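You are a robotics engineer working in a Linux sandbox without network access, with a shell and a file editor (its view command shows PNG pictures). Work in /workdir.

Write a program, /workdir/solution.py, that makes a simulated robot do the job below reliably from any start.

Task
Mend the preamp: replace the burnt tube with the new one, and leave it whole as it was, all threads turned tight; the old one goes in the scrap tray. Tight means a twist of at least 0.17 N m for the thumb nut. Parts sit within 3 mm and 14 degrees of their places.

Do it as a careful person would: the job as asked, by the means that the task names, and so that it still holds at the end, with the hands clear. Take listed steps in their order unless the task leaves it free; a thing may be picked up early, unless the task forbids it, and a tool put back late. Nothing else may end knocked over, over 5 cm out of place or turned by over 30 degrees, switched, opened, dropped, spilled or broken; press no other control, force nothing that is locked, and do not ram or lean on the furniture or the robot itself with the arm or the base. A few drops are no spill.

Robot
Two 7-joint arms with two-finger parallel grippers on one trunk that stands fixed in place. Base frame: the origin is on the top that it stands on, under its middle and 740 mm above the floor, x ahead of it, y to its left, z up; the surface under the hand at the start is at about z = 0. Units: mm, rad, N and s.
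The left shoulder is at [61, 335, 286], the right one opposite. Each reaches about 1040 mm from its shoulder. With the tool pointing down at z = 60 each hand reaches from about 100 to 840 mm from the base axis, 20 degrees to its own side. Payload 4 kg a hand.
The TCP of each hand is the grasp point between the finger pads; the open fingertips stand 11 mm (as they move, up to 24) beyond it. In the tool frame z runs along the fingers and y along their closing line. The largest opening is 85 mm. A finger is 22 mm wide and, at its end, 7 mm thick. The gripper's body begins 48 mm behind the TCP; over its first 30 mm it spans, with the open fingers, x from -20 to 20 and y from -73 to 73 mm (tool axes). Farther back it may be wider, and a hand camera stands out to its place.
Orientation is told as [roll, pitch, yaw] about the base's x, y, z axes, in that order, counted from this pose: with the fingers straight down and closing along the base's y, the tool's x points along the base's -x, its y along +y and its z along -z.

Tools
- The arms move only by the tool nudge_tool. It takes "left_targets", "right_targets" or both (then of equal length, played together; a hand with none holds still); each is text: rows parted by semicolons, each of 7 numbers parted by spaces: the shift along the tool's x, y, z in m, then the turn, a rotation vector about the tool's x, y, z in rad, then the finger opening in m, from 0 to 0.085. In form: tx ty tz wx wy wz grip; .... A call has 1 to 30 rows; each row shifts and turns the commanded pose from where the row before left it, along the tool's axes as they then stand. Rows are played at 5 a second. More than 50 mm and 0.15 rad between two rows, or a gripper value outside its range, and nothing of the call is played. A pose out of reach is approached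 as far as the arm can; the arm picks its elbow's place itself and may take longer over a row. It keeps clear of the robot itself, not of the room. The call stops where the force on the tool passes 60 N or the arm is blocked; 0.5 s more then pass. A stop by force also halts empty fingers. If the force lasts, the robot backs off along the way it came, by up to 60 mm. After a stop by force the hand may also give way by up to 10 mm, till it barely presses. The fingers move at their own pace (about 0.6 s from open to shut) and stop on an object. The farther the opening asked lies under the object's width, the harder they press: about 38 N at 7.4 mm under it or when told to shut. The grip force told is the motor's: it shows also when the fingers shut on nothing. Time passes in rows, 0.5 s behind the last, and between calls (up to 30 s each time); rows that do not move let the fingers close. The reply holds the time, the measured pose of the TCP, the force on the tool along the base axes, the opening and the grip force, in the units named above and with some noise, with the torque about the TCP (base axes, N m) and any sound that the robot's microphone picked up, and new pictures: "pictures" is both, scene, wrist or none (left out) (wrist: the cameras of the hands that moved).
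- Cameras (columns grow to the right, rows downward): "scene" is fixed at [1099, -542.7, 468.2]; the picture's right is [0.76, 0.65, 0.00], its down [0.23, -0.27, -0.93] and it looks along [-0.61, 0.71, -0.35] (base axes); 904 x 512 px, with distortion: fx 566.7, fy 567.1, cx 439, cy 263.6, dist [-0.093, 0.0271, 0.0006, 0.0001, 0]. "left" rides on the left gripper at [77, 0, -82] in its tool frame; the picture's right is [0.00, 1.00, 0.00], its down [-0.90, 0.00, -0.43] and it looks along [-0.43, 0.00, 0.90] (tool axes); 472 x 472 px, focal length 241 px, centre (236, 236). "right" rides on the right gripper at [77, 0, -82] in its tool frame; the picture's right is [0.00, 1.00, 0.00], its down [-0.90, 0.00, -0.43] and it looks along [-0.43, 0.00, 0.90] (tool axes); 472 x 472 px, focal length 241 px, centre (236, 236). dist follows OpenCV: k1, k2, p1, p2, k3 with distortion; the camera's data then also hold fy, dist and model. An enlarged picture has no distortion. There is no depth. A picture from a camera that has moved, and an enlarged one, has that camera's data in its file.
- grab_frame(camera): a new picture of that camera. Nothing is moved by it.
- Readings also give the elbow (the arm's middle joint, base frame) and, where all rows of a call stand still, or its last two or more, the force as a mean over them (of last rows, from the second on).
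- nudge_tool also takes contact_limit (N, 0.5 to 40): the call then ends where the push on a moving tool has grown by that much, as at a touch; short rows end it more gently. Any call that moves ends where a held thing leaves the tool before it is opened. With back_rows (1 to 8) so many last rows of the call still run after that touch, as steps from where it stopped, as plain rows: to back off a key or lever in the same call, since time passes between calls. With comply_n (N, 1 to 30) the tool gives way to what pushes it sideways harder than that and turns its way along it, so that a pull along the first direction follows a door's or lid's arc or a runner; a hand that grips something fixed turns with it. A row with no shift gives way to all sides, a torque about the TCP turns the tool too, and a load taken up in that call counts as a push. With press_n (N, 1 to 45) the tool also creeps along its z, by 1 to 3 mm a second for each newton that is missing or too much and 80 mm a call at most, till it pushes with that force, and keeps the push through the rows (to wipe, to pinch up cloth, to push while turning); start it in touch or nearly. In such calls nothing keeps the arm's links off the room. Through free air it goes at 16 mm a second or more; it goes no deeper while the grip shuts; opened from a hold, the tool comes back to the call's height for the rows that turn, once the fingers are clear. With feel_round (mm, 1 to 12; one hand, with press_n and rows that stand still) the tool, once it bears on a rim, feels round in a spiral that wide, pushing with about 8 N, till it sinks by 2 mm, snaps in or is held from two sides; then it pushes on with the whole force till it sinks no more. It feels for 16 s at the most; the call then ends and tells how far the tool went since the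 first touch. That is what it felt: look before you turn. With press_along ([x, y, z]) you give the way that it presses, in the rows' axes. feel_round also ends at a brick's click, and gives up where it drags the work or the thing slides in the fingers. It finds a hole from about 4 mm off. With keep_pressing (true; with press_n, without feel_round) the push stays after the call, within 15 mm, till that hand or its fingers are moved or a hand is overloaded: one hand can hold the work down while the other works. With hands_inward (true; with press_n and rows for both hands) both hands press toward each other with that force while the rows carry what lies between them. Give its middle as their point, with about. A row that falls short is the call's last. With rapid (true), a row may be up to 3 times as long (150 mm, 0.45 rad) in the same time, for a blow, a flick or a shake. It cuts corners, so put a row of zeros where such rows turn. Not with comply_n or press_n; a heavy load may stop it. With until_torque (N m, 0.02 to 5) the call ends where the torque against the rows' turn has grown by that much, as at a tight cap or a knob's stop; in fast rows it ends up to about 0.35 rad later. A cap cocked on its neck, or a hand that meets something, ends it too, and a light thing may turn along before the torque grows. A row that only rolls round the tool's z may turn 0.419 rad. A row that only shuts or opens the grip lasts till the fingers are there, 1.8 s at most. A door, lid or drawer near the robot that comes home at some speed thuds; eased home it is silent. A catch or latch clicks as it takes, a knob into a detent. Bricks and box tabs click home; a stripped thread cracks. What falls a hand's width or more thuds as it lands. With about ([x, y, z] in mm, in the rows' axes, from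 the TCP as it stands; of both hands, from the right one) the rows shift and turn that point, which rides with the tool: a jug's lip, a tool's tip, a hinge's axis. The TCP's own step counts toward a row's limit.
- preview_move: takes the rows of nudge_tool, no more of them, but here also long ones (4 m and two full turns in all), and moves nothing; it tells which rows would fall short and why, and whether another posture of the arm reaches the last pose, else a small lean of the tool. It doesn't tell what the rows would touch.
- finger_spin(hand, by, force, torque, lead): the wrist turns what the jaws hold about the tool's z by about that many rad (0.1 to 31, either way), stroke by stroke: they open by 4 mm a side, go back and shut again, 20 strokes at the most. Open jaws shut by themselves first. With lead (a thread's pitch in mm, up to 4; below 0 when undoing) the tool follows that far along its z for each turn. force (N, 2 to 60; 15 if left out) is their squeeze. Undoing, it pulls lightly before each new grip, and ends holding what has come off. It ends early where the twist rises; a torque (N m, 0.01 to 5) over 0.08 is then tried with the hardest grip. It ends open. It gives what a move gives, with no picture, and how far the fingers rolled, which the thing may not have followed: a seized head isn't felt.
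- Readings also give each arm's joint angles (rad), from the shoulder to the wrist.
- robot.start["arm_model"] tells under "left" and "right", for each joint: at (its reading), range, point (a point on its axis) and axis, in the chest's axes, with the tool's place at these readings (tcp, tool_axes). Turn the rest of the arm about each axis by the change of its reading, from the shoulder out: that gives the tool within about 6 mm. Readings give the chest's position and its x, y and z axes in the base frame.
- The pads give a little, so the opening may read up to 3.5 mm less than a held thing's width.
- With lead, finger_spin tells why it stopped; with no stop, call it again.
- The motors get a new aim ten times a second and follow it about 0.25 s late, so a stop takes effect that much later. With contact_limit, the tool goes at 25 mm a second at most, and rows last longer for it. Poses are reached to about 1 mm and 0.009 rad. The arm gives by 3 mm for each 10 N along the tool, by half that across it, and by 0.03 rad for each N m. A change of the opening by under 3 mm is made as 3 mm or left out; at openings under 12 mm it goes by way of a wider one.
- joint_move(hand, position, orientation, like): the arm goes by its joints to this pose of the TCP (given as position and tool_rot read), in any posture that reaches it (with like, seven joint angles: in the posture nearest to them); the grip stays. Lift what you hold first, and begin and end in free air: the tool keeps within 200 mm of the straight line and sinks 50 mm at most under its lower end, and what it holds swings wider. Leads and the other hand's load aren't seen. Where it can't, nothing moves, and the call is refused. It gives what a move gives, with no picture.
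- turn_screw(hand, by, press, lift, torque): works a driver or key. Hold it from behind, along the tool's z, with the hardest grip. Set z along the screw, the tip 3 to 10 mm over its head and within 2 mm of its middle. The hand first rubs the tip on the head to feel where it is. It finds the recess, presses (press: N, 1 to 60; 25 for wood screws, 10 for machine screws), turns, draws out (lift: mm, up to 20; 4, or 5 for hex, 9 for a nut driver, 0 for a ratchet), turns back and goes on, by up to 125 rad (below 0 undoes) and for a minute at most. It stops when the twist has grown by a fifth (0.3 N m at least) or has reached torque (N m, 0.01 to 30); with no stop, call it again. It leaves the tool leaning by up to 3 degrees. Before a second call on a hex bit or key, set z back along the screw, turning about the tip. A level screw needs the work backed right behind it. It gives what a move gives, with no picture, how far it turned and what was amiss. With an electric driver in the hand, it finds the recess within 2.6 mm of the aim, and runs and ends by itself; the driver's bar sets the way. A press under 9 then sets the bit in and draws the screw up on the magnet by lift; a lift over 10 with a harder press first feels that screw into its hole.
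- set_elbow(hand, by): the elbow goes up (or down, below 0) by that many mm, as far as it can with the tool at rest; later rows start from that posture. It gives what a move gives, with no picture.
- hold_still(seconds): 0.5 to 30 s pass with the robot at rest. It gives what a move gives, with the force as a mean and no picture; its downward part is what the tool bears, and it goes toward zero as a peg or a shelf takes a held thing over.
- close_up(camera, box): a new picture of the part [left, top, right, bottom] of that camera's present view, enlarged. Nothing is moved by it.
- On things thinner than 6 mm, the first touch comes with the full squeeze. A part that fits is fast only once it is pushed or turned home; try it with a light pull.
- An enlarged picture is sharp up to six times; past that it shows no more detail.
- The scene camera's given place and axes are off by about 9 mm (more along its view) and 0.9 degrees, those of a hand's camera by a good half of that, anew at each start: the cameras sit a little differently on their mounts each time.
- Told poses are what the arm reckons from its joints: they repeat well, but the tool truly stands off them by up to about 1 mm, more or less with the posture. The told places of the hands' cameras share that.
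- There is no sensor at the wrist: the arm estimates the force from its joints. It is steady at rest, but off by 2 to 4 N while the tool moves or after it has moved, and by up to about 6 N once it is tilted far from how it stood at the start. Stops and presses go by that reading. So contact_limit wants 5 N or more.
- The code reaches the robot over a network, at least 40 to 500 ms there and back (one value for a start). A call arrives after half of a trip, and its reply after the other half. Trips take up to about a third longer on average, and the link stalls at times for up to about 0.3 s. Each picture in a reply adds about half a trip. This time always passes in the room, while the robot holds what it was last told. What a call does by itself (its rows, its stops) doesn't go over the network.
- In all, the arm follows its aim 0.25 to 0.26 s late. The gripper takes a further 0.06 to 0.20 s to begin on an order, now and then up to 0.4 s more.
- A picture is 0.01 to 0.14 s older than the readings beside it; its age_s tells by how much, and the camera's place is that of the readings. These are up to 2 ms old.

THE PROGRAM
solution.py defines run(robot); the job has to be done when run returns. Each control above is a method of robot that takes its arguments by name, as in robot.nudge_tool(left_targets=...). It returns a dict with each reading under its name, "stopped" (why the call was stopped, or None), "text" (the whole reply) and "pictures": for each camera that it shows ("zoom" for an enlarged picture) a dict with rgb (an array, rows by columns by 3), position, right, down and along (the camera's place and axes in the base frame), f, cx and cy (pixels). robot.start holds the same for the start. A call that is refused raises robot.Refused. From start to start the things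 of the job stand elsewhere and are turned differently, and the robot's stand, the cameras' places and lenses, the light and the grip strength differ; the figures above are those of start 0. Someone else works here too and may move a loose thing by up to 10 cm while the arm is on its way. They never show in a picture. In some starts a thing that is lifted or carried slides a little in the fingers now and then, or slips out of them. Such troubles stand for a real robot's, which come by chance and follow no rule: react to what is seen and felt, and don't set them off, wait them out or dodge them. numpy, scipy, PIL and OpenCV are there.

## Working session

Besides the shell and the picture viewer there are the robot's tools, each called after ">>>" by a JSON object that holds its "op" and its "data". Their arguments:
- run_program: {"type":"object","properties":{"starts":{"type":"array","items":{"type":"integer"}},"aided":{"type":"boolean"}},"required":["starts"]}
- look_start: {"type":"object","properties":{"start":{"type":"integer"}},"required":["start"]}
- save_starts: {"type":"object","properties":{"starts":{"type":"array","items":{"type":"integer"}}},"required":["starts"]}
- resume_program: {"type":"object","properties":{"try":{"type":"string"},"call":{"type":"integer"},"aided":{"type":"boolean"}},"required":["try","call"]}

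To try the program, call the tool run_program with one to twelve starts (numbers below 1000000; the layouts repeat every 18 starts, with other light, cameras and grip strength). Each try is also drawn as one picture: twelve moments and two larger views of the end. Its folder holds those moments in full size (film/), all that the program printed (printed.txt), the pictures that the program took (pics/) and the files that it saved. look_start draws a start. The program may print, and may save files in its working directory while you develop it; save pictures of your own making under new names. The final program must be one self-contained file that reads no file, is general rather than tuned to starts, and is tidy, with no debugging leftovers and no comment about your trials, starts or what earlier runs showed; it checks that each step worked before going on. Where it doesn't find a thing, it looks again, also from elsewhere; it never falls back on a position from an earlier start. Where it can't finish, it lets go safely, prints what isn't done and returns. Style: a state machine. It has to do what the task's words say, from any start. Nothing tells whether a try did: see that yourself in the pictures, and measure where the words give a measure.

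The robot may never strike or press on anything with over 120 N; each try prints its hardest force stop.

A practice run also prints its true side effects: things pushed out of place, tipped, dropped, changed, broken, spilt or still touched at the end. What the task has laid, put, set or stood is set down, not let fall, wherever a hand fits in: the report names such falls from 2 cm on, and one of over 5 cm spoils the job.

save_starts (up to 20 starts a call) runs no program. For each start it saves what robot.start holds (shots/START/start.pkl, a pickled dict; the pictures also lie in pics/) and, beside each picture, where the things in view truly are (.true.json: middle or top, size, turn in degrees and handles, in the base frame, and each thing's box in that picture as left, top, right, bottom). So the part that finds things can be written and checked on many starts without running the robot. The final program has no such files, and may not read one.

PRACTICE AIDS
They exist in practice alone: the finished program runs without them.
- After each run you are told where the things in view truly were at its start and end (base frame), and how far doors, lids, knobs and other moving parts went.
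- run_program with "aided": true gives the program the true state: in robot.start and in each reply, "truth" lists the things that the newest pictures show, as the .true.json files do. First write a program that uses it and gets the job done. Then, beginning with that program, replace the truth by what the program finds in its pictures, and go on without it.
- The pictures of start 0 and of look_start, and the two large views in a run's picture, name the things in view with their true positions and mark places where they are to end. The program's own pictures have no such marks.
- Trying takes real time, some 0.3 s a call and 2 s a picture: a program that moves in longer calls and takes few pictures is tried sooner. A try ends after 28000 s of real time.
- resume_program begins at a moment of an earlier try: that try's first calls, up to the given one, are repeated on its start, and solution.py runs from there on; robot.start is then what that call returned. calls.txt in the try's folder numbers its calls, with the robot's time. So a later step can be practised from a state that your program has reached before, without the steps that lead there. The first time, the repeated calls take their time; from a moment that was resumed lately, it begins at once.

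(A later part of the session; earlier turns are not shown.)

```bash
cd /workdir/dev; cat arm.py geometry.py
```

```text
# ---------------------------------------------------------------- the arms

class Trouble(Exception):
    """A step did not work out; the state machine picks up from where things now are."""


Posture = collections.namedtuple("Posture", "stretch bend roll lean forearm")


class Rig:
    """The robot, its newest readings and what it has heard."""

    def __init__(self, robot):
        self.robot, self.readings, self.sounds = robot, dict(robot.start), []
        self.arms = [Arm(self, "right", -1.0), Arm(self, "left", 1.0)]

    def call(self, name, **arguments):
        try:
            reply = getattr(self.robot, name)(**arguments)
        except self.robot.Refused as refusal:
            for arm in self.arms:
                arm.aim = arm.tool
            raise Trouble(f"{name} was refused: {refusal}") from refusal
        self.readings.update(reply)
        self.sounds += re.findall("pop|snap", str(reply.get("heard", "")))
        return reply

    def listen(self):
        """The pops and snaps of tubes leaving and taking their sockets since it was last asked."""
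        sounds, self.sounds = self.sounds, []
        return sounds


class Arm:
    UPPER, FORE, HAND = 421.0, 314.5, 310.0

    def __init__(self, rig, side, sign):
        self.rig, self.side, self.sign = rig, side, sign
        self.shoulder = vec(61.0, 335.0 * sign, 286.0)
        self.home = Frame((520.0, 490.0 * sign, 350.0), hand_down(0.0))
        self.lens = rig.readings["pictures"][side]
        self.mount, self.gain = np.zeros(6), np.ones(3)
        self.aim, self.grip = self.tool, min(WIDE_OPEN, self.opening)
        self.load = self.hold = self.span = self.target = None
        self.regrasp = False

    def read(self, name):
        return self.rig.readings[self.side + "_" + name]

    @property
    def tool(self):
        return Frame(self.read("position"), Rotation.from_euler("xyz", self.read("tool_rot")).as_matrix() @ DOWN)

    @property
    def opening(self):
        return self.read("opening")

    def carrying(self, place):
        """The tool's pose that has the load at this place."""
        return place @ self.hold.inverse()

    # Reach

    def posture(self, pose):
        """How the arm stands at this pose with its elbow up."""
        span = pose(0, 0, -self.HAND) - self.shoulder
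        stretch = np.linalg.norm(span)
        cosine = (self.FORE ** 2 + stretch ** 2 - self.UPPER ** 2) / (2 * self.FORE * stretch)
        fore = turn(unit(np.cross(UP, span)) * math.acos(np.clip(cosine, -1, 1))) @ unit(span)
        hinge = np.cross(fore, pose.R[:, 2])
        roll = self.sign * math.atan2(-hinge @ pose.R[:, 0], -hinge @ pose.R[:, 1])
        lean = (span - self.FORE * fore) @ heading(bearing(span)) / self.UPPER
        return Posture(stretch, math.acos(np.clip(fore @ pose.R[:, 2], -1, 1)), roll, lean, fore)

    def ease(self, *poses, passing=False):
        """How far the hardest of these poses lies within reach, roughly in mm.

        A pose to work at also keeps off the wrist's stop and off an upright upper arm.
        """
        margins = []
        for stretch, bend, roll, lean, _ in map(self.posture, poses):
            margins += [722 - stretch, stretch - 280, 200 * (1.97 - bend), 200 * (bend - 0.25)]
            margins += [] if passing else [200 * (2.95 - abs(roll)), 200 * (lean - 0.1)]
        return min(margins)

    def raised(self, pose, height):
        """The pose lifted toward this height as far as the arm reaches, drawn in a little if need be."""
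        for lift in np.arange(height - pose.p[2], 0, -10.0):
            lifted = pose.lifted(lift)
            inward = 1.2 * max(self.posture(lifted).stretch - 720, 0)
            lifted.p -= inward * heading(bearing(pose.p - self.shoulder))
            if inward < 6 + 0.25 * lift and self.ease(lifted, passing=True) > 0:
                return lifted
        return pose

    def vantage(self, point, distance, roll=0.0):
        """A pose that points at a place from above, leaning no more than the reach asks."""
        away = bearing(point - self.shoulder)
        for lean in np.arange(0, 1.0, 0.15):
            R = turn(lean * np.cross(heading(away), UP)) @ hand_down(away + roll)
            pose = Frame(point - distance * R[:, 2], R)
            if self.ease(pose) > 10:
                break
        return pose

    def room(self, pose, opening, boxes, extra=None):
        """The least gap between these boxes and the hand, the forearm and extra points of the tool."""
        points = hand_points(round(opening))
        if extra is not None:
            points = np.vstack([points, extra])
        slack = 0.04 * np.linalg.norm(points - vec(0, 0, 20), axis=1)
        forearm = pose(0, 0, -self.HAND) - np.outer([0, 80, 160, 240], self.posture(pose).forearm)
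        points, slack = np.vstack([pose.out(points), forearm]), np.append(slack, [70] * 4)
        return min((box.distance(points) - slack).min() for box in boxes)

    # Rows

    def path(self, start, goal, step=35.0, arc=0.14):
        """Poses along a straight line, rolling the way round that spares the wrist's stop."""
        relative = start.R.T @ goal.R
        swing = np.cross(UP, relative[:, 2])
        swing *= math.acos(np.clip(relative[2, 2], -1, 1)) / max(np.linalg.norm(swing), 1e-9)
        twist = rotvec(turn(-swing) @ relative)[2]

        def between(share):
            return Frame(start.p + share * (goal.p - start.p), start.R @ turn(share * swing) @ yawed(share * twist))

        at_start = np.linalg.norm(rotvec(start.R.T @ self.tool.R)) < 0.3
        roll = self.read("joint angles")[6] if at_start else 0.0
        for share in np.linspace(0, 1, 9):
            roll += wrap(self.posture(between(share)).roll - roll)
        if abs(roll) > math.pi + 0.1:
            twist -= self.sign * math.copysign(2 * math.pi, roll)
        count = math.ceil(max(np.linalg.norm(goal.p - start.p) / step,
                              math.hypot(np.linalg.norm(swing), twist) / arc, 1))
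        return [between(k / count) for k in range(1, count + 1)]

    def row(self, pose):
        """One row toward a pose, rounded as the robot rounds it; the aim follows."""
        shift, spin = np.round(self.aim.into(pose.p), 1), np.round(rotvec(self.aim.R.T @ pose.R), 3)
        self.aim = self.aim.moved(shift, spin)
        return "%.4f %.4f %.4f %.3f %.3f %.3f %.4f" % (*(shift / 1000), *spin, self.grip / 1000)

    def line(self, goal, step=35.0, arc=0.14):
        return [self.row(pose) for pose in self.path(self.aim, goal, step, arc)]

    def roll(self, goal):
        """Quick rows round the tool's axis, which the robot allows only once that axis is lined up."""
        off = np.linalg.norm(self.aim.p - goal.p) + 200 * np.linalg.norm(self.aim.R[:, 2] - goal.R[:, 2])
        rows = self.line(Frame(goal.p, axes(self.aim.R[:, 0], goal.R[:, 2]))) if off > 0.7 else []
        return rows + self.line(goal, arc=0.41)

    def rest(self, count=1, grip=None):
        self.grip = self.grip if grip is None else grip
        return [self.row(self.aim) for _ in range(count)]

    def play(self, rows, **options):
        """Plays rows and tells why they were stopped, if they were."""
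        stopped = None
        while rows and not stopped:
            targets = {self.side + "_targets": "; ".join(rows[:30])}
            stopped, rows = self.rig.call("nudge_tool", **targets, **options)["stopped"], rows[30:]
        emptied = self.load and abs(self.opening - self.span) > 4.5
        if stopped or emptied:
            self.aim = self.tool
        if emptied:
            lost, self.load = self.load, None
            lost.frame, lost.status = self.tool @ self.hold, "lost"
            raise Trouble(f"the {lost.name} has left the fingers")
        return stopped

    # Moves

    def move(self, *poses, step=35.0):
        """Goes through free air and comes to rest; a second go takes out the drift of a long way."""
        for way, drift, slack in ((poses, 1.8, 15.0), (poses[-1:], 4.0, 4.0)):
            stopped = self.play([row for pose in way for row in self.line(pose, step)] + self.rest(1))
            off = self.tool.inverse() @ poses[-1]
            miss = max(np.linalg.norm(off.p), 100 * np.linalg.norm(rotvec(off.R)))
            if not stopped and miss < drift:
                return
            self.aim = self.tool
            if stopped or miss > slack:
                break
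        raise Trouble(f"the {self.side} hand did not get to its pose: {stopped or 'it fell short'}")

    def contorted(self):
        """Whether the shoulder has swung into a posture that would soon meet a stop."""
        swing, lean, twist = self.read("joint angles")[:3]
        return lean < 0 or max(abs(swing), abs(twist)) > 1.75

    def unwind(self):
        """Rises clear of everything and goes home by the joints, into the plain elbow-up posture."""
        self.aim = self.tool
        self.play(self.line(self.raised(self.aim, 400.0)) + self.rest(1))
        self.rig.call("joint_move", hand=self.side, position=self.home.lifted(50).p.tolist(),
                      orientation=[0.0, 0.0, math.pi], like=[-0.33, 0.6, 0.0, 0.9, 0.0, 1.6, 0.33])
        self.aim = self.tool
        self.move(self.home)

    def settle(self, pose, tolerance=0.4):
        """Goes to a pose near by and trims off what the joints' friction leaves."""
        self.move(pose, step=10.0)
        for _ in range(4):
            off = pose.p - self.tool.p
            if np.hypot(*off[:2]) < tolerance:
                break
            self.play(self.line(Frame(self.aim.p + at_height(off, 0), self.aim.R)) + self.rest(1))

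    def feel(self, height, limit=7.0, step=1.5):
        """Goes straight up or down by this much, and tells what stopped it, if anything did."""
        return self.play(self.line(self.aim.lifted(height), step), contact_limit=limit) or ""

        self.play(self.rest(1, opening) + self.rest(1))

    def seize(self, thing, target=None):
        """Shuts the fingers on a thing where it was last seen; with a target it is only to be set down there."""
        before, hold = self.grip, self.tool.inverse() @ thing.frame
        self.span = thing.span(hold.inverse())
        self.set_grip(max(self.span - 12, 0))
        if abs(self.opening - self.span) > 3.5:
            self.set_grip(before)
            raise Trouble(f"the fingers did not shut on the {thing.name}")
        hold.p[1] -= thing.middle(hold)[1]
        self.load, self.hold, self.target, self.regrasp = thing, hold, target, False
        thing.frame, thing.status = None, "held"

    def release(self, opening, status):
        thing, self.load = self.load, None
        thing.frame, thing.status = self.tool @ self.hold, status
        self.set_grip(opening)

    # Pictures

    def view(self, picture):
        return View(picture, self.tool, self.opening, self.mount, self.gain)

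    def look(self, point=None, radius=None):
        """A picture from this hand: all of it, or the part within a radius of a place."""
        if point is None:
            return self.view(self.rig.call("grab_frame", camera=self.side)["pictures"][self.side])
        whole = self.view(self.lens)
        size = min(whole.image.shape[:2])
        half = int(np.clip(radius * whole.scale(point), size / 12 + 1, size / 2))
        left, top = np.clip(whole.project(point) - half, 0, size - 2 * half).astype(int).tolist()
        box = [left, top, left + 2 * half, top + 2 * half]
        return self.view(self.rig.call("close_up", camera=self.side, box=box)["pictures"]["zoom"])
import collections
import functools
import itertools
import math
import re

import cv2
import numpy as np
from scipy.ndimage import map_coordinates
from scipy.spatial.transform import Rotation

UP = np.array([0.0, 0.0, 1.0])
DOWN = np.diag([-1.0, 1.0, -1.0])


def vec(*values):
    return np.array(values, float)


def unit(v):
    return np.asarray(v, float) / np.linalg.norm(v)


def turn(rotvec):
    return Rotation.from_rotvec(rotvec).as_matrix()


def rotvec(matrix):
    return Rotation.from_matrix(matrix).as_rotvec()


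def yawed(angle):
    return turn([0.0, 0.0, angle])


def heading(angle):
    return vec(math.cos(angle), math.sin(angle), 0.0)


def bearing(v):
    return math.atan2(v[1], v[0])


def wrap(angle):
    return (angle + math.pi) % (2 * math.pi) - math.pi


def at_height(p, z):
    return vec(p[0], p[1], z)


def axes(x, z):
    """The frame with this z axis whose x axis is nearest to x."""
    z = unit(z)
    x = unit(x - np.dot(x, z) * z)
    return np.column_stack([x, np.cross(z, x), z])


def hand_down(camera_bearing):
    """The tool pointing down, with its camera standing out toward this bearing."""
    return axes(heading(camera_bearing), -UP)


class Frame:
    """A place and three axes."""

    def __init__(self, p, R):
        self.p, self.R = np.array(p, float), R

    def __call__(self, *point):
        return self.p + self.R @ vec(*point)

    def out(self, points):
        return self.p + np.asarray(points, float) @ self.R.T

    def into(self, points):
        return (np.asarray(points, float) - self.p) @ self.R

    def __matmul__(self, other):
        return Frame(self.out(other.p), self.R @ other.R)

    def inverse(self):
        return Frame(-self.p @ self.R, self.R.T)

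    def lifted(self, height):
        return Frame(self.p + height * UP, self.R)

    def moved(self, shift, spin=(0.0, 0.0, 0.0)):
        return Frame(self(*shift), self.R @ turn(spin))

    @property
    def yaw(self):
        return bearing(self.R[:, 0])


def level(x, y, z, yaw):
    return Frame(vec(x, y, z), yawed(yaw))


ORIGIN = level(0, 0, 0, 0)


def near_by(frame, distance, first_bearing=0.0):
    """The frame, and six more shifted level from it in opposite pairs."""
    shifts = [distance * heading(first_bearing + k * math.pi / 3) for k in (0, 3, 1, 4, 2, 5)]
    return [frame] + [Frame(frame.p + shift, frame.R) for shift in shifts]


class Box:
    def __init__(self, frame, low, high):
        self.frame, self.low, self.high = frame, vec(*low), vec(*high)

    def distance(self, points):
        """Signed distance of points from the box."""
        local = self.frame.into(points)
        gap = np.maximum(self.low - local, local - self.high)
        return np.linalg.norm(np.maximum(gap, 0), axis=-1) + np.minimum(gap.max(axis=-1), 0)

    def points(self, pitch):
        """A lattice of points over the box."""
        spans = [np.linspace(a, b, 2 + int((b - a) / pitch)) for a, b in zip(self.low, self.high)]
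        return self.frame.out(np.stack(np.meshgrid(*spans), axis=-1).reshape(-1, 3))

    def hides(self, eye, points, margin=0.0):
        """Which points lie behind the box as seen from the eye."""
        start = self.frame.into(eye)
        ray = self.frame.into(points) - start + 1e-9
        a, b = (self.low - margin - start) / ray, (self.high + margin - start) / ray
        enter, leave = np.minimum(a, b).max(axis=-1), np.maximum(a, b).min(axis=-1)
        return (enter < leave) & (enter < 1) & (leave > 0)


def finger_length(opening):
    """How far the fingertips stand beyond the TCP."""
    return float(np.interp(opening, [0, 25, 50, 70, 85], [24.0, 23.5, 20.5, 16.0, 11.0]))


def gripper_boxes(tool, opening):
    half, tip = opening / 2, finger_length(opening)
    boxes = [Box(tool, (-38, -45, -300), (38, 45, -75)), Box(tool, (-20, -40, -80), (20, 40, -47))]
    for near, far, width, back, front in ((half, half + 7.5, 11, tip - 38, tip),
                                          (half, half + 13, 8, tip - 38, tip - 9),
                                          (half, half + 22, 14, tip - 55, tip - 30),
                                          (12, 52 + half / 2, 20, -80, tip - 54)):
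        boxes += [Box(tool, (-width, near, back), (width, far, front)),
                  Box(tool, (-width, -far, back), (width, -near, front))]
    return boxes


@functools.lru_cache(maxsize=None)
def hand_points(opening):
    """Points all over the gripper, its camera and its fittings, in the tool's frame."""
    body, palm, *fingers = gripper_boxes(ORIGIN, opening)
    fittings = [Box(ORIGIN, (62, -18, -112), (98, 18, -72)), Box(ORIGIN, (-58, -22, -128), (-38, 22, -78)),
                Box(ORIGIN, (38, -35, -180), (85, 35, -145))]
    return np.vstack([box.points(45.0) for box in [body] + fittings] + [box.points(14.0) for box in fingers[:4]]
                     + [box.points(25.0) for box in fingers[4:] + [palm]])
```

```bash
cd /workdir/dev; cat things.py
```

```text
# ---------------------------------------------------------------- the things of the job

BOARD_TOP, DECK, BLOCK_TOP = 9.0, 63.0, 25.0
STUD_SPAN, STUD_TOP, SOCKET_SPAN, SOCKET_TOP = 94.0, 80.0, 25.0, 66.0
FLANGE, CAGE_HEIGHT, NUT_HEIGHT = 3.0, 86.0, 15.0
BASE_RADIUS, BASE_HEIGHT, GLASS_RADIUS, GLASS_HEIGHT = 15.3, 20.0, 14.0, 58.5
TUBE_HEIGHT, SPIGOT = 71.5, 12.0
NUT_GAP, TUBE_GAP, CAGE_GAP, WIDE_OPEN = 32.0, 37.0, 68.0, 85.0
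SQUARE = math.pi / 2
BOARD_COLOUR = vec(154, 106, 87)


def patch(low, high, z, pitch):
    """Level points that fill a rectangle."""
    return np.unique(Box(ORIGIN, (*low, z), (*high, z)).points(pitch), axis=0)


def border(low, high, z, pitch):
    return rectangle(ORIGIN, low, high, z, ANY, pitch).points


def circle(radius, z, count):
    return ring(ORIGIN, radius, z, ANY, count).points


def side_grasp(slant, camera, depth, along):
    """The tool in a round thing's frame, coming from its x side at a slant to the axis.

    The camera stands toward the thing's top (1) or foot (-1). The fingertips end this deep
    beyond the axis, short of the far side, so the thing can be laid down.
    """
    sine, cosine = math.sin(slant), math.cos(slant)
    return Frame((23.5 * sine + 11 * abs(cosine) - depth, 0, along),
                 axes(camera * vec(-cosine, 0, sine), vec(-sine, 0, -cosine)))


class Thing:
    """Something on the bench: its shape, where it was last seen, and how far the job is with it."""
    size, width, height = 50.0, None, 0.0
    floors, grain, turns = [BOARD_TOP], 4.0, np.radians(np.arange(0, 180, 7.5))
    survey_height, least_score, least_share, good_share = 240.0, 0.3, 0.5, 0.76
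    spread, reaches = (4, 4, 0, 0, 0, 0.1), (6, 4, 2.5, 1.5, 1, 0.7)
    play, tilts, tries = None, [0.0], 14

    def __init__(self, name, status=None):
        self.name, self.status, self.frame = name, status, None

    def middle(self, frame):
        box = self.boxes(frame)[0]
        return frame.out((box.low + box.high) / 2)

    def points(self, frame, pitch=25.0):
        return np.vstack([box.points(pitch) for box in self.boxes(frame)])

    def span(self, grasp):
        """Its width between the fingers in this grasp."""
        return self.width

    def gap(self, grasp, leeway=9.5):
        return min(self.span(grasp) + leeway, WIDE_OPEN)

    def variants(self, frame):
        """Frames that a rough search may confuse with this one."""
        return [frame]

    def resting(self, spot, floor):
        """Its frame when it rests at a level frame that the search has found; floor tells the heights there."""
        return spot.lifted(floor(spot.p) + self.height)


class Preamp(Thing):
    """Its frame lies at table height midway between the studs, with x toward the knobs."""
    size = 170.0
    turns = np.radians(np.arange(0, 360, 6.0))

    def boxes(self, frame):
        return [Box(frame, (-119.8, -124.6, BOARD_TOP), (49.8, 124.6, DECK)),
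                Box(frame, (-116, -112, DECK), (-62, 112, 114)),
                Box(frame, (50, -112, 22), (65, -58, 50))]

    def edges(self, view, frame):
        chassis, *fittings = self.boxes(frame)
        return silhouette(view, chassis, BRIGHT, 7.0).behind(view, fittings)

    def pattern(self, z):
        return [(border((-45, -116), (42, 116), z + DECK, 25.0), "cream white wood"),
                (np.vstack([patch((-102, y), (-78, y + 44), z + 110, 22.0) for y in (-95, 48)]), "grey black"),
                (border((-145, -150), (80, 150), z + 30, 25.0), "brown red")]

    def stud(self, side):
        return self.frame.moved((0, side * STUD_SPAN, STUD_TOP))

    def socket(self, side):
        return self.frame.moved((0, side * SOCKET_SPAN, SOCKET_TOP))


class Cage(Thing):
    """Its frame lies in the middle of its foot, with y along the flanges."""
    size, width, grain, floors = 120.0, 50.0, 6.0, [BOARD_TOP, DECK]
    play, tilts = (3, 0.3, 3, 0.005, 0.04, 0.01), [-0.1, 0.0, 0.1]

    def boxes(self, frame):
        return [Box(frame, (-25, -55, 0), (25, 55, CAGE_HEIGHT)), Box(frame, (-14, -108, 0), (14, 108, FLANGE))]

    def edges(self, view, frame):
        body, flanges = self.boxes(frame)
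        return Edges.joined(silhouette(view, body, DARK, 8.0).behind(view, [flanges]),
                            silhouette(view, flanges, DARK, 4.0).behind(view, [body]))

    @staticmethod
    def top_grasps(lean=0.0):
        """Grasps across its top with the camera toward either end."""
        middle = (0, 0, CAGE_HEIGHT - 10 + 10 * max(lean - 0.3, 0))
        return [Frame(middle, hand_down(end) @ turn((0, lean, 0))) for end in (SQUARE, -SQUARE)]

    def pattern(self, z):
        grille, around = patch((-21, -51), (21, 51), z + CAGE_HEIGHT, 10.0), border((-23, -117), (23, 117), z, 7.0)
        return [(grille, "black grey"), (grille, "black grey brown"), (around[abs(around[:, 1]) > 100], "not black grey"),
                (np.vstack([patch((-10, y), (10, y + 30), z + FLANGE, 10.0) for y in (-104, 74)]), "black grey")]


class Nut(Thing):
    """Its frame lies in the middle of its top face; the other face has a collar."""
    size, width, height = 24.0, 24.6, NUT_HEIGHT
    floors, grain, turns, survey_height = [BOARD_TOP, DECK], 3.0, [0.0], 190.0
    least_score, good_share, reaches = 0.38, 0.9, (3.5, 2.5, 1.5, 1, 0.6, 0.4)
    spread, play = (4, 4, 4, 0.15, 0.15, 0), (2, 0.3, 1, 0, 0.05, 0)

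    def __init__(self, name, status, side):
        super().__init__(name, status)
        self.side = side

    @property
    def astray(self):
        return self.status in ("lost", "loose")

    @property
    def tries(self):
        return 200 if self.astray else 14

    @property
    def least_share(self):
        return 0.65 if self.astray else 0.5

    def boxes(self, frame):
        return [Box(frame, (-12.5, -12.5, -NUT_HEIGHT), (12.5, 12.5, 0))]

    def edges(self, view, frame):
        eye = unit(frame.into(view.eye) + 6 * UP)[2]
        top = Edges.joined(ring(frame, 12.05, 0.0, ANY), ring(frame, 3.33, 0.0, DARK, 32))
        if not self.astray and frame.R[2, 2] > 0.9:
            return top
        foot = Edges.joined(ring(frame, 12.05, -12.0, ANY), ring(frame, 8.4, -NUT_HEIGHT, ANY),
                            ring(frame, 4.1, -NUT_HEIGHT, ANY, 24))
        rims = [rim(view, frame, 12.4, -0.3, 1, ANY), rim(view, frame, 12.4, -11.7, -1, ANY),
                rim(view, frame, 8.4, -NUT_HEIGHT, -1, ANY)]
        for part, seen in zip([top, foot] + rims, (eye > 0.2, eye < -0.2, eye <= 0.2, eye >= -0.2, abs(eye) < 0.2)):
            part.seen &= seen
        return Edges.joined(top, foot, *rims, flanks(view, frame, 12.45, -11.5, -0.5, ANY, 6))

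    @staticmethod
    def tipped(foot, tilt, yaw):
        """Its frame when it rests on a place with its axis tilted from upright toward a bearing."""
        R = yawed(yaw + math.pi) @ turn((0, -tilt, 0))
        return Frame(foot + (12.5 * math.sin(tilt) + 7.5 * abs(math.cos(tilt))) * UP + 7.5 * R[:, 2], R)

    def variants(self, frame):
        foot = frame.lifted(-NUT_HEIGHT)
        poses = [(0, 0), (math.pi, 0), *itertools.product([math.pi / 2], np.radians(np.arange(0, 360, 30)))]
        leaning = itertools.product((0.6, 2.5), np.radians(np.arange(0, 360, 45)))
        return ([self.tipped(spot.p, *pose) for pose in poses for spot in near_by(foot, 4.0) + near_by(foot, 7.0, 0.5)[1:]]
                + [self.tipped(foot.p, *pose) for pose in leaning])

    def grasps(self, slants):
        """Side grasps, with their drawbacks, whose fingertips keep short of the farther face."""
        for slant, camera in itertools.product(slants, (1, -1)):
            clear = 23.5 * abs(math.cos(slant)) + 11 * math.sin(slant) + 1
            along = clear - NUT_HEIGHT if slant < 1.6 else -clear
            yield 0.5 * slants.index(slant), side_grasp(slant, camera, 11.4, along)

    def span(self, grasp):
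        axial = min(abs(grasp.R[2, 1]), 1.0)
        return NUT_HEIGHT if axial > 0.99 else self.width * math.sqrt(1 - axial ** 2) + 11 * axial

    def tight_grasps(self):
        """Grasps from all sides with the pads' ends and edges, for a nut that lies close to something."""
        for slant, camera in itertools.product(np.linspace(0, math.pi, 17), (1, -1)):
            twists = (0, 0.45, -0.45, 0.85, -0.85, SQUARE) if math.sin(slant) > 0.8 else (0,)
            for twist, aside, beyond in itertools.product(twists, (0, 7, -7), (8, 3)):
                middle = Frame((0, 0, -6.5), side_grasp(SQUARE, camera, 0, 0).R @ yawed(twist))
                grasp = middle.moved((0, 0, 0), (0, slant - SQUARE, 0)).moved((aside, 0, beyond - 23.5))
                yield 0.5 * (abs(aside) - beyond) + 2 * abs(math.sin(2 * twist)), grasp

    def pattern(self, z):
        return [(circle(11.0, z + NUT_HEIGHT, 16), "brass"), (circle(11.0, z, 16), "brass"),
                (circle(18.0, z + NUT_HEIGHT / 2, 16), "not brass"), (circle(24.0, z + NUT_HEIGHT / 2, 16), "not brass")]


class Stud(Thing):
    """Its frame lies in the middle of its tip."""
    size = 14.0

    @staticmethod
    def boxes(frame):
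        return [Box(frame, (-3, -3, DECK - STUD_TOP), (3, 3, 0))]

    def edges(self, view, frame):
        return Edges.joined(ring(frame, 2.1, 0.0, BRIGHT, 24), flanks(view, frame, 3.0, -12.0, -3.0, BRIGHT))


class Tube(Thing):
    """Its frame lies under its base, with z toward the dome and x toward the key once that is seen."""
    size, width = 55.0, 28.0
    floors, turns = [BOARD_TOP, DECK], np.radians(np.arange(0, 360, 10.0))
    least_score, least_share = 0.22, 0.53
    spread, play, tilts = (1.5, 4, 4, 0.2, 0.06, 0), (3, 0.3, 3, 0.01, 0.1, 0.01), np.linspace(-0.3, 0.3, 7)
    reaches, glass, cap = (6, 4, 2.5, 1.5, 1.3), COOL, DARK
    # Circles round the axis: radius, height, contrast toward the dome, and the steepness of sight that shows them.
    bands = [(BASE_RADIUS, BASE_HEIGHT, BRIGHT, -1, 0.45), (BASE_RADIUS, 18.3, DARK, 0.45, 1),
             (11.8, 19.0, BRIGHT, 0.75, 1), (12.3, 27.0, BRIGHT, -1, 1), (13.8, 53.5, DARK, -1, 1)]

    def boxes(self, frame):
        return [Box(frame, (-14.5, -14.5, 0), (14.5, 14.5, TUBE_HEIGHT)), Box(frame, (-6, -6, -SPIGOT), (6, 6, 0))]

    def edges(self, view, frame):
        eye = unit(frame.into(view.eye) - BASE_HEIGHT * UP)
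        base, glass, cap = (COOL, self.glass, self.cap) if abs(frame.R[2, 2]) < 0.5 else (DARK, ANY, ANY)
        parts = [rim(view, frame, BASE_RADIUS, 0.0, -1, DARK, 32)]
        for radius, height, contrast, flattest, steepest in self.bands:
            arc = ring(frame, radius, height, contrast, 32)
            arc.seen &= (arc.inward @ frame.R @ unit(at_height(eye, 0)) < -0.4) & (flattest < eye[2] <= steepest)
            arc.inward = frame.R[:, 2] + (eye[2] > 0.45) * arc.inward
            parts.append(arc)
        return Edges.joined(Edges.joined(*parts).behind_ball(view, frame(0, 0, GLASS_HEIGHT), GLASS_RADIUS + 0.6),
                            flanks(view, frame, BASE_RADIUS, 0.0, BASE_HEIGHT, base),
                            flanks(view, frame, GLASS_RADIUS, BASE_HEIGHT + 3, GLASS_HEIGHT, glass, 10),
                            dome(view, frame, GLASS_RADIUS, GLASS_HEIGHT, cap))

    def pattern(self, z):
        return [(patch((-27, -11), (-12, 11), z + 14, 5.0), "black"),
                (patch((-5, -7), (34, 7), z + 14, 5.0), "grey black"),
                (border((-44, -20), (46, 20), z + 14, 6.0), "not grey black")]

    def variants(self, frame):
        flipped = frame.moved((0, 0, TUBE_HEIGHT - SPIGOT), (math.pi, 0, 0))
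        shifts = [(0, 0), (0, -7), (0, 7), (4, 0), (-4, 0), (0, -14), (0, 14)]
        return [start.moved((0, across, along)) for start in (frame, flipped) for across, along in shifts]

    def resting(self, spot, floor):
        base, dome = (spot(x, 0, max(floor(spot.p), min(floor(spot(x, 0, 0)), BOARD_TOP)) + BASE_RADIUS) for x in (-28, 28))
        return Frame((base + dome) / 2, axes(UP, dome - base)).moved((0, 0, (SPIGOT - TUBE_HEIGHT) / 2))

    def keyed(self, view, frame):
        """The frame turned to the white stripe on the base, if the picture shows that."""
        angles = np.arange(0, 2 * math.pi, 2 * math.pi / 180)
        rings = np.array([frame.out(circle(BASE_RADIUS + 0.4, z, len(angles))) for z in (6, 9, 12, 15)])
        pale = np.median(view.colours(rings).min(axis=-1), axis=0)
        pale = (np.roll(pale, 1) + pale + np.roll(pale, -1)) / 3
        ridge = pale - np.maximum(np.roll(pale, 6), np.roll(pale, -6))
        facing = np.cos(angles - bearing(frame.into(view.eye))) > 0.5
        best = int(np.argmax(ridge * (facing & view.shows(rings).all(axis=0))))
        if ridge[best] < 45 or not facing[best]:
            return None
        steps = np.arange(-5, 6)
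        weights = np.clip(pale[(best + steps) % len(angles)] - (pale[best] - ridge[best] / 2), 0, None)
        return frame.moved((0, 0, 0), (0, 0, angles[1] * (best + steps @ weights / weights.sum())))

    def span(self, grasp):
        return TUBE_HEIGHT + SPIGOT if abs(grasp.R[2, 1]) > 0.7 else self.width

    def grasps(self, slants):
        """Side grasps with their drawbacks; the pads bear best deep down on the middle of the glass."""
        for slant, camera, along in itertools.product(slants, (1, -1), (40, 46, 34, 52, 27, 20, 14, 8)):
            for depth in (12.5, 5.0) if slant == SQUARE else (12.5,):
                grasp = side_grasp(slant, camera, depth, along)
                grasp.p[2] += grasp.p[0] / math.tan(slant)
                yield 0.1 * abs(along - 41) + 0.5 * slants.index(slant) + (12.5 - depth), grasp

    @staticmethod
    def end_grasps():
        """Grasps from the spigot to the dome, which need no room beside the tube."""
        for side, lean in itertools.product((1, -1), (0.0, 0.3, -0.3, 0.6, -0.6)):
            middle = Frame((0, 0, (TUBE_HEIGHT - SPIGOT) / 2 - 0.8), yawed(lean) @ axes(vec(0, side, 0), vec(-1, 0, 0)))
            yield 3 * abs(lean), middle.moved((0, 0, 4 - finger_length(WIDE_OPEN)))


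class BurntTube(Tube):
    """Its glass is sooty and its mirror has turned white."""
    glass, cap, least_score, good_share = DARK, ANY, 0.35, 0.62
    play, tilts = (3, 0.3, 3, 0.01, 0.02, 0.01), [0.0]
    bands = [(BASE_RADIUS, 18.3, DARK, 0.45, 1), (GLASS_RADIUS, 56.0, BRIGHT, -1, 1)]

    def pattern(self, z):
        return [(patch((-27, -11), (-12, 11), z + 14, 5.0), "black grey"),
                (patch((-5, -9), (20, 9), z + 14, 5.0), "not white cream wood red"),
                (patch((30, -7), (36, 7), z + 14, 5.0), "white cream"),
                (border((-44, -20), (46, 20), z + 14, 6.0), "not grey black")]


class Block(Thing):
    """The wooden holder on the board; its frame lies at the mouth of its hole."""
    size, least_score = 40.0, 0.55
    turns = np.radians(np.arange(0, 90, 7.5))

    def boxes(self, frame):
        return [Box(frame, (-25, -25, BOARD_TOP - BLOCK_TOP), (25, 25, 0))]

    def edges(self, view, frame):
        return Edges.joined(rectangle(frame, (-25, -25), (25, 25), 0.0, BRIGHT, 5.0), ring(frame, 11.0, 0.0, DARK, 24))

    def pattern(self, z):
        return [(border((-22, -22), (22, 22), BLOCK_TOP, 5.0), "wood cream white brass"),
                (circle(5.0, BLOCK_TOP, 6), "brown black grey"),
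                (border((-30, -30), (30, 30), BLOCK_TOP, 6.0), "brown")]

    def resting(self, spot, floor):
        return spot.lifted(BLOCK_TOP)


class Tray(Thing):
    """Its frame lies in the middle of its floor, with x along its length."""
    size, height, grain, least_score, reaches = 85.0, 4.0, 5.0, 0.35, (6, 4, 2.5, 2)

    def boxes(self, frame):
        return [Box(frame, (-65, -50, -4), (65, 50, 0)),
                Box(frame, (-65, -50, 0), (-60, 50, 20)), Box(frame, (60, -50, 0), (65, 50, 20)),
                Box(frame, (-65, -50, 0), (65, -45, 20)), Box(frame, (-65, 45, 0), (65, 50, 20))]

    def edges(self, view, frame):
        return rectangle(frame, (-64.5, -49.2), (64.5, 49.2), 20.0, RED, 7.0, 10.0)

    def pattern(self, z):
        return [(border((-x, 15 - x), (x, x - 15), z + 22, 10.0), names)
                for x, names in ((55, "red"), (62, "red"), (67, "not red"), (74, "not red"))]


def lying(x, y, z, yaw):
    """The frame of a tube that lies with its middle here and its dome toward this bearing."""
    return Frame(vec(x, y, z), axes(UP, heading(yaw))).moved((0, 0, (SPIGOT - TUBE_HEIGHT) / 2))
```

```bash
cd /workdir/dev; cat vision.py
```

```text
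# ---------------------------------------------------------------- pictures and edge fitting

CAMERA_AT = vec(77.0, 0.0, -82.0)
CAMERA_AXES = axes(vec(0.0, 1.0, 0.0), vec(-0.4305, 0.0, 0.9026))
BRIGHT, DARK, ANY = unit([1, 1, 1]), unit([-1, -1, -1]), np.zeros(3)
RED, COOL = unit([0.85, -0.45, -0.15]), vec(-2.0, 0.0, 2.0)

# Middle and spread of each paint in log brightness, warmth and redness.
PALETTE = {"brown": [(4.65, 0.48, 0.16), (0.45, 0.13, 0.08)],
           "wood": [(5.05, 0.50, -0.11), (0.40, 0.15, 0.08)],
           "cream": [(5.30, 0.12, -0.04), (0.28, 0.11, 0.07)],
           "white": [(5.58, 0.03, -0.02), (0.08, 0.10, 0.07)],
           "grey": [(4.55, 0.08, 0.02), (0.28, 0.14, 0.08)],
           "black": [(3.75, 0.02, 0.02), (0.40, 0.16, 0.10)],
           "red": [(4.85, 0.76, 0.60), (0.45, 0.25, 0.18)],
           "brass": [(5.05, 1.05, -0.42), (0.45, 0.35, 0.20)]}


class View:
    """A hand camera's picture, placed by the tool's pose and the camera's mount."""

    def __init__(self, picture, tool, opening, mount, gain):
        self.image = picture["rgb"].astype(np.float32)
        self.f, self.centre = picture["f"], vec(picture["cx"], picture["cy"]) - 0.5
        self.tool, self.gripper, self.gain, self.blurs = tool, gripper_boxes(tool, opening), gain, {}
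        self.place(mount)

    def place(self, mount):
        self.camera = Frame(self.tool(*(CAMERA_AT + mount[:3])),
                            self.tool.R @ turn(mount[3:]) @ CAMERA_AXES)
        self.eye = self.camera.p

    def project(self, points):
        local = self.camera.into(points)
        return self.centre + self.f * local[..., :2] / np.maximum(local[..., 2:], 1.0)

    def scale(self, point):
        """Pixels for each millimetre at a point."""
        return self.f / max(self.camera.into(point)[2], 1.0)

    def shows(self, points, boxes=(), margin=1.5):
        pixels = self.project(points)
        seen = ((pixels > 2) & (pixels < vec(*self.image.shape[1::-1]) - 3)).all(axis=-1)
        seen &= self.camera.into(points)[..., 2] > 20
        for box in self.gripper + list(boxes):
            seen &= ~box.hides(self.eye, points, margin)
        return seen

    def blurred(self, sigma):
        sigma = round(sigma, 1)
        if sigma not in self.blurs:
            self.blurs[sigma] = cv2.GaussianBlur(self.image, (0, 0), sigma)
        return self.blurs[sigma]

    def colours(self, points, sigma=0.7):
        return sample(self.blurred(sigma), self.project(points))


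def sample(image, pixels):
    """Interpolated values of an image at an array of (column, row) places."""
    flat = pixels.reshape(-1, 2)
    planes = [map_coordinates(plane, flat.T[::-1], order=1, mode="nearest")
              for plane in np.moveaxis(np.atleast_3d(image), 2, 0)]
    return np.stack(planes, axis=-1).reshape(pixels.shape[:-1] + (-1,))


class Edges:
    """Model edge points, each with its piece of the edge and a direction toward the inner side."""

    def __init__(self, points, along, inward, contrast, seen=True):
        self.points = points
        self.along, self.inward, self.contrast = (np.broadcast_to(a, points.shape)
                                                  for a in (along, inward, contrast))
        self.seen = np.broadcast_to(seen, len(points)).copy()

    @staticmethod
    def joined(*parts):
        return Edges(*(np.concatenate([getattr(part, name) for part in parts])
                       for name in ("points", "along", "inward", "contrast", "seen")))

    def behind(self, view, boxes):
        """Drops the points that these boxes hide."""
        sight = view.eye - self.points
        lifted = self.points + 3.0 * sight / np.linalg.norm(sight, axis=1, keepdims=True)
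        for box in boxes:
            self.seen &= ~box.hides(view.eye, lifted, 0.7)
        return self

    def behind_ball(self, view, centre, radius):
        """Drops the points that a ball hides."""
        sight = self.points - view.eye
        share = sight @ (centre - view.eye) / (sight ** 2).sum(axis=1)
        self.seen &= (share > 1) | (np.linalg.norm(view.eye + share[:, None] * sight - centre, axis=1) > radius)
        return self

    def normals(self, view):
        """Their places in a picture, and the unit normals that point to the inner side there."""
        pixels = view.project(self.points)
        along = view.project(self.points + 0.1 * self.along) - pixels
        normals = along[:, ::-1] * vec(-1, 1) / (np.linalg.norm(along, axis=1, keepdims=True) + 1e-9)
        side = ((view.project(self.points + 0.1 * self.inward) - pixels) * normals).sum(axis=1)
        return pixels, normals * np.where(side < 0, -1, 1)[:, None]


def segment(a, b, inner, contrast, count, seen=True):
    share = (np.arange(count)[:, None] + 1) / (count + 1)
    return Edges(a + share * (b - a), (b - a) / count, unit(inner - (a + b) / 2), contrast, seen)


def ring(frame, radius, height, contrast, count=40):
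    """A circle round a frame's z axis."""
    angle = np.arange(count) * 2 * math.pi / count
    radial = np.outer(np.cos(angle), frame.R[:, 0]) + np.outer(np.sin(angle), frame.R[:, 1])
    along = np.cross(frame.R[:, 2], radial) * radius * angle[1]
    return Edges(frame(0, 0, height) + radius * radial, along, -radial, contrast)


def rim(view, frame, radius, height, end, contrast, count=40):
    """The part of a cylinder's upper (end=1) or lower (-1) rim that lies on its silhouette."""
    edges = ring(frame, radius, height, contrast, count)
    sight = edges.points - view.eye
    wall_seen = (sight * edges.inward).sum(axis=1) > 0
    face_seen = end * (sight @ frame.R[:, 2]) < 0
    edges.seen &= wall_seen != face_seen
    edges.inward = edges.inward - end * frame.R[:, 2]
    return edges


def flanks(view, frame, radius, low, high, contrast, count=8):
    """The two straight sides of a cylinder's silhouette."""
    eye = frame.into(view.eye)
    spread = math.acos(min(radius / math.hypot(*eye[:2]), 1.0))
    parts = []
    for angle in (bearing(eye) - spread, bearing(eye) + spread):
        x, y, _ = radius * heading(angle)
        parts.append(segment(frame(x, y, low), frame(x, y, high), frame(0, 0, (low + high) / 2), contrast, count))
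    return Edges.joined(*parts)


def dome(view, frame, radius, height, contrast, count=24):
    """The silhouette of a half ball on a frame's z axis."""
    sight = frame(0, 0, height) - view.eye
    share = radius ** 2 / (sight @ sight)
    facing = Frame(frame(0, 0, height) - share * sight, axes(frame.R @ vec(0.1, 0.2, 1.0), sight))
    edges = ring(facing, radius * math.sqrt(max(1 - share, 0.01)), 0.0, contrast, count)
    edges.seen &= frame.into(edges.points)[:, 2] > height
    return edges


def rectangle(frame, low, high, height, contrast, pitch=10.0, inset=0.0):
    """A level outline; inset leaves out rounded corners."""
    corners = [frame(x, y, height) for x, y in (low, (high[0], low[1]), high, (low[0], high[1]))]
    parts = []
    for a, b in zip(corners, corners[1:] + corners[:1]):
        cut = inset * unit(b - a)
        count = max(1, round(np.linalg.norm(b - a) / pitch + 0.01))
        parts.append(segment(a + cut, b - cut, np.mean(corners, axis=0), contrast, count))
    return Edges.joined(*parts)


def silhouette(view, box, contrast, pitch=10.0):
    """The edges of a box that part a seen face from an unseen one."""
    eye, corners = box.frame.into(view.eye), (box.low, box.high)
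    middle = box.frame.out((box.low + box.high) / 2)
    facing = (eye < box.low, eye > box.high)
    parts = []
    for k, i, j in ((0, 1, 2), (1, 2, 0), (2, 0, 1)):
        for s, t in ((0, 0), (0, 1), (1, 0), (1, 1)):
            ends = np.array(corners)
            ends[:, i], ends[:, j] = corners[s][i], corners[t][j]
            count = max(1, round((box.high[k] - box.low[k]) / pitch + 0.01))
            parts.append(segment(*box.frame.out(ends), middle, contrast, count, facing[s][i] != facing[t][j]))
    return Edges.joined(*parts)


def edge_offsets(view, edges, reach):
    """For each model point: its pixel, its normal, the way to the best edge on it, and that edge's step."""
    pixels, normals = edges.normals(view)
    reach = max(reach * view.scale(edges.points.mean(axis=0)), 2.0)
    pace = max(reach / 12, 0.35)
    sigma = max(pace, view.f / 1100, 0.6)
    offsets = np.arange(-math.ceil(reach / pace) - 2, math.ceil(reach / pace) + 3) * pace
    lines = pixels[:, None] + offsets[:, None] * normals[:, None]
    image, aside = view.blurred(sigma), 2 * sigma * normals[:, None, ::-1] * vec(-1, 1)
    profile = sum(sample(image, lines + k * aside) for k in (-1, 0, 1)) / 3
    slope = np.gradient(profile, axis=1) / pace * 2.5 * math.hypot(sigma, 0.8)
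    step = np.where(edges.contrast.any(axis=1)[:, None], (slope * edges.contrast[:, None]).sum(axis=2),
                    np.linalg.norm(slope, axis=2))
    peak = (step[:, 1:-1] >= step[:, :-2]) & (step[:, 1:-1] > step[:, 2:])
    merit = peak * np.sqrt(np.clip(step[:, 1:-1], 0, None)) * np.exp(-(offsets[1:-1] / reach) ** 2)
    best, rows = merit.argmax(axis=1) + 1, np.arange(len(pixels))
    before, top, after = (step[rows, best + k] for k in (-1, 0, 1))
    fine = np.clip(0.5 * (after - before) / np.maximum(2 * top - before - after, 1e-6), -0.5, 0.5)
    seen = edges.seen & view.shows(edges.points)
    return pixels, normals, offsets[best] + fine * pace, top * (merit.max(axis=1) > 0), seen, reach


def fit(views, outline, guess, spread, reaches, least_step=10.0):
    """Draws a model's outline onto the pictures' edges; gives its parameters and the share that fits."""
    guess, spread = np.array(guess, float), np.array(spread, float)
    state, share = np.zeros(len(guess)), 0.0
    for reach in reaches:
        slopes, misses, weights, bands = [], [], [], []
        for view in views:
            edges = outline(guess + state * spread, view)
            pixels, normals, miss, step, seen, band = edge_offsets(view, edges, reach)
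            columns = [((view.project(outline(guess + (state + nudge) * spread, view).points) - pixels)
                        * normals).sum(axis=1) / 1e-3 for nudge in np.eye(len(guess)) * 1e-3]
            slopes.append(np.column_stack(columns)[seen])
            misses.append(miss[seen])
            weights.append(np.clip(step[seen] / least_step - 0.5, 0, 1))
            bands.append(np.full(seen.sum(), band))
        slopes, misses, weights, bands = map(np.concatenate, (slopes, misses, weights, bands))
        if len(misses) < 12:
            return guess, 0.0
        change = np.zeros(len(guess))
        for width in (1.0, 0.6, 0.4, 0.3, 0.3):
            left = misses - slopes @ change
            trust = weights / (1 + (left / (width * bands)) ** 2) ** 2 / (0.5 * bands) ** 2
            change = np.linalg.solve(slopes.T @ (trust[:, None] * slopes) + np.eye(len(guess)),
                                     slopes.T @ (trust * misses) - state)
        state += change
        share = float(np.mean(weights * (abs(misses - slopes @ change) < 0.5 * bands)))
    return guess + state * spread, share


def support(view, edges, reach, least_step=10.0):
    """How many pixels of an outline the picture bears out, less a share of those it does not."""
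    pixels, _, miss, step, seen, band = edge_offsets(view, edges, reach)
    lengths = np.linalg.norm(view.project(edges.points + edges.along) - pixels, axis=1)
    borne = np.clip(step / least_step / 2, 0, 1) * (abs(miss) < 0.5 * band)
    return float((lengths * (borne - 0.35))[seen].sum())


def paints(colours):
    """How likely each colour is each paint of the palette, along a new last axis."""
    red, green, blue = np.moveaxis(np.log(colours + 15), -1, 0)
    shade = np.stack([(red + green + blue) / 3, red - blue, red - 2 * green + blue], axis=-1)
    centres, spreads = np.moveaxis(np.array(list(PALETTE.values())), 1, 0)
    odds = np.exp(-0.5 * (((shade[..., None, :] - centres) / spreads) ** 2).sum(axis=-1)) + 1e-5
    return odds / odds.sum(axis=-1, keepdims=True)


def likeness(chances, names):
    """From -1 to 1: whether these are the named paints, or with "not" in front any others."""
    names = names.split()
    value = 2 * chances[..., [name in names for name in PALETTE]].sum(axis=-1) - 1
    return -value if names[0] == "not" else value


def search(views, patches, middle, radius, pitch, yaws, boxes=(), count=3):
    """Level frames near a place at which a pattern of painted patches best matches, best first."""
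    inner = math.ceil(radius / pitch)
    margin = math.ceil(max(np.hypot(*points.T[:2]).max() for points, _ in patches) / pitch) + 1
    span = np.arange(-inner - margin, inner + margin + 1) * pitch
    grid = np.stack(np.meshgrid(middle[0] + span, middle[1] + span, [0.0], indexing="ij"), axis=-1)[:, :, 0]
    size, scores = 2 * inner + 1, np.zeros((len(yaws), 2 * inner + 1, 2 * inner + 1))
    for points, names in patches:
        plane, total, number = grid + points[0, 2] * UP, 0.0, 0
        for view in views:
            blur = max(0.5, 0.35 * pitch * view.scale(at_height(middle, points[0, 2])))
            seen = view.shows(plane, boxes)
            total, number = total + seen * likeness(paints(view.gain * view.colours(plane, blur)), names), number + seen
        match = total / np.maximum(number, 1) / len(points) / len(patches)
        for score, yaw in zip(scores, yaws):
            for i, j, _ in np.round(points @ yawed(yaw).T / pitch).astype(int) + margin:
                score += match[i:i + size, j:j + size]
    found = []
    for _ in range(count):
        k, i, j = np.unravel_index(scores.argmax(), scores.shape)
        found.append((level(*grid[i + margin, j + margin], yaws[k]), float(scores[k, i, j])))
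        near = margin // 2 + 1
        scores[:, max(i - near, 0):i + near + 1, max(j - near, 0):j + near + 1] = -1
    return found
```

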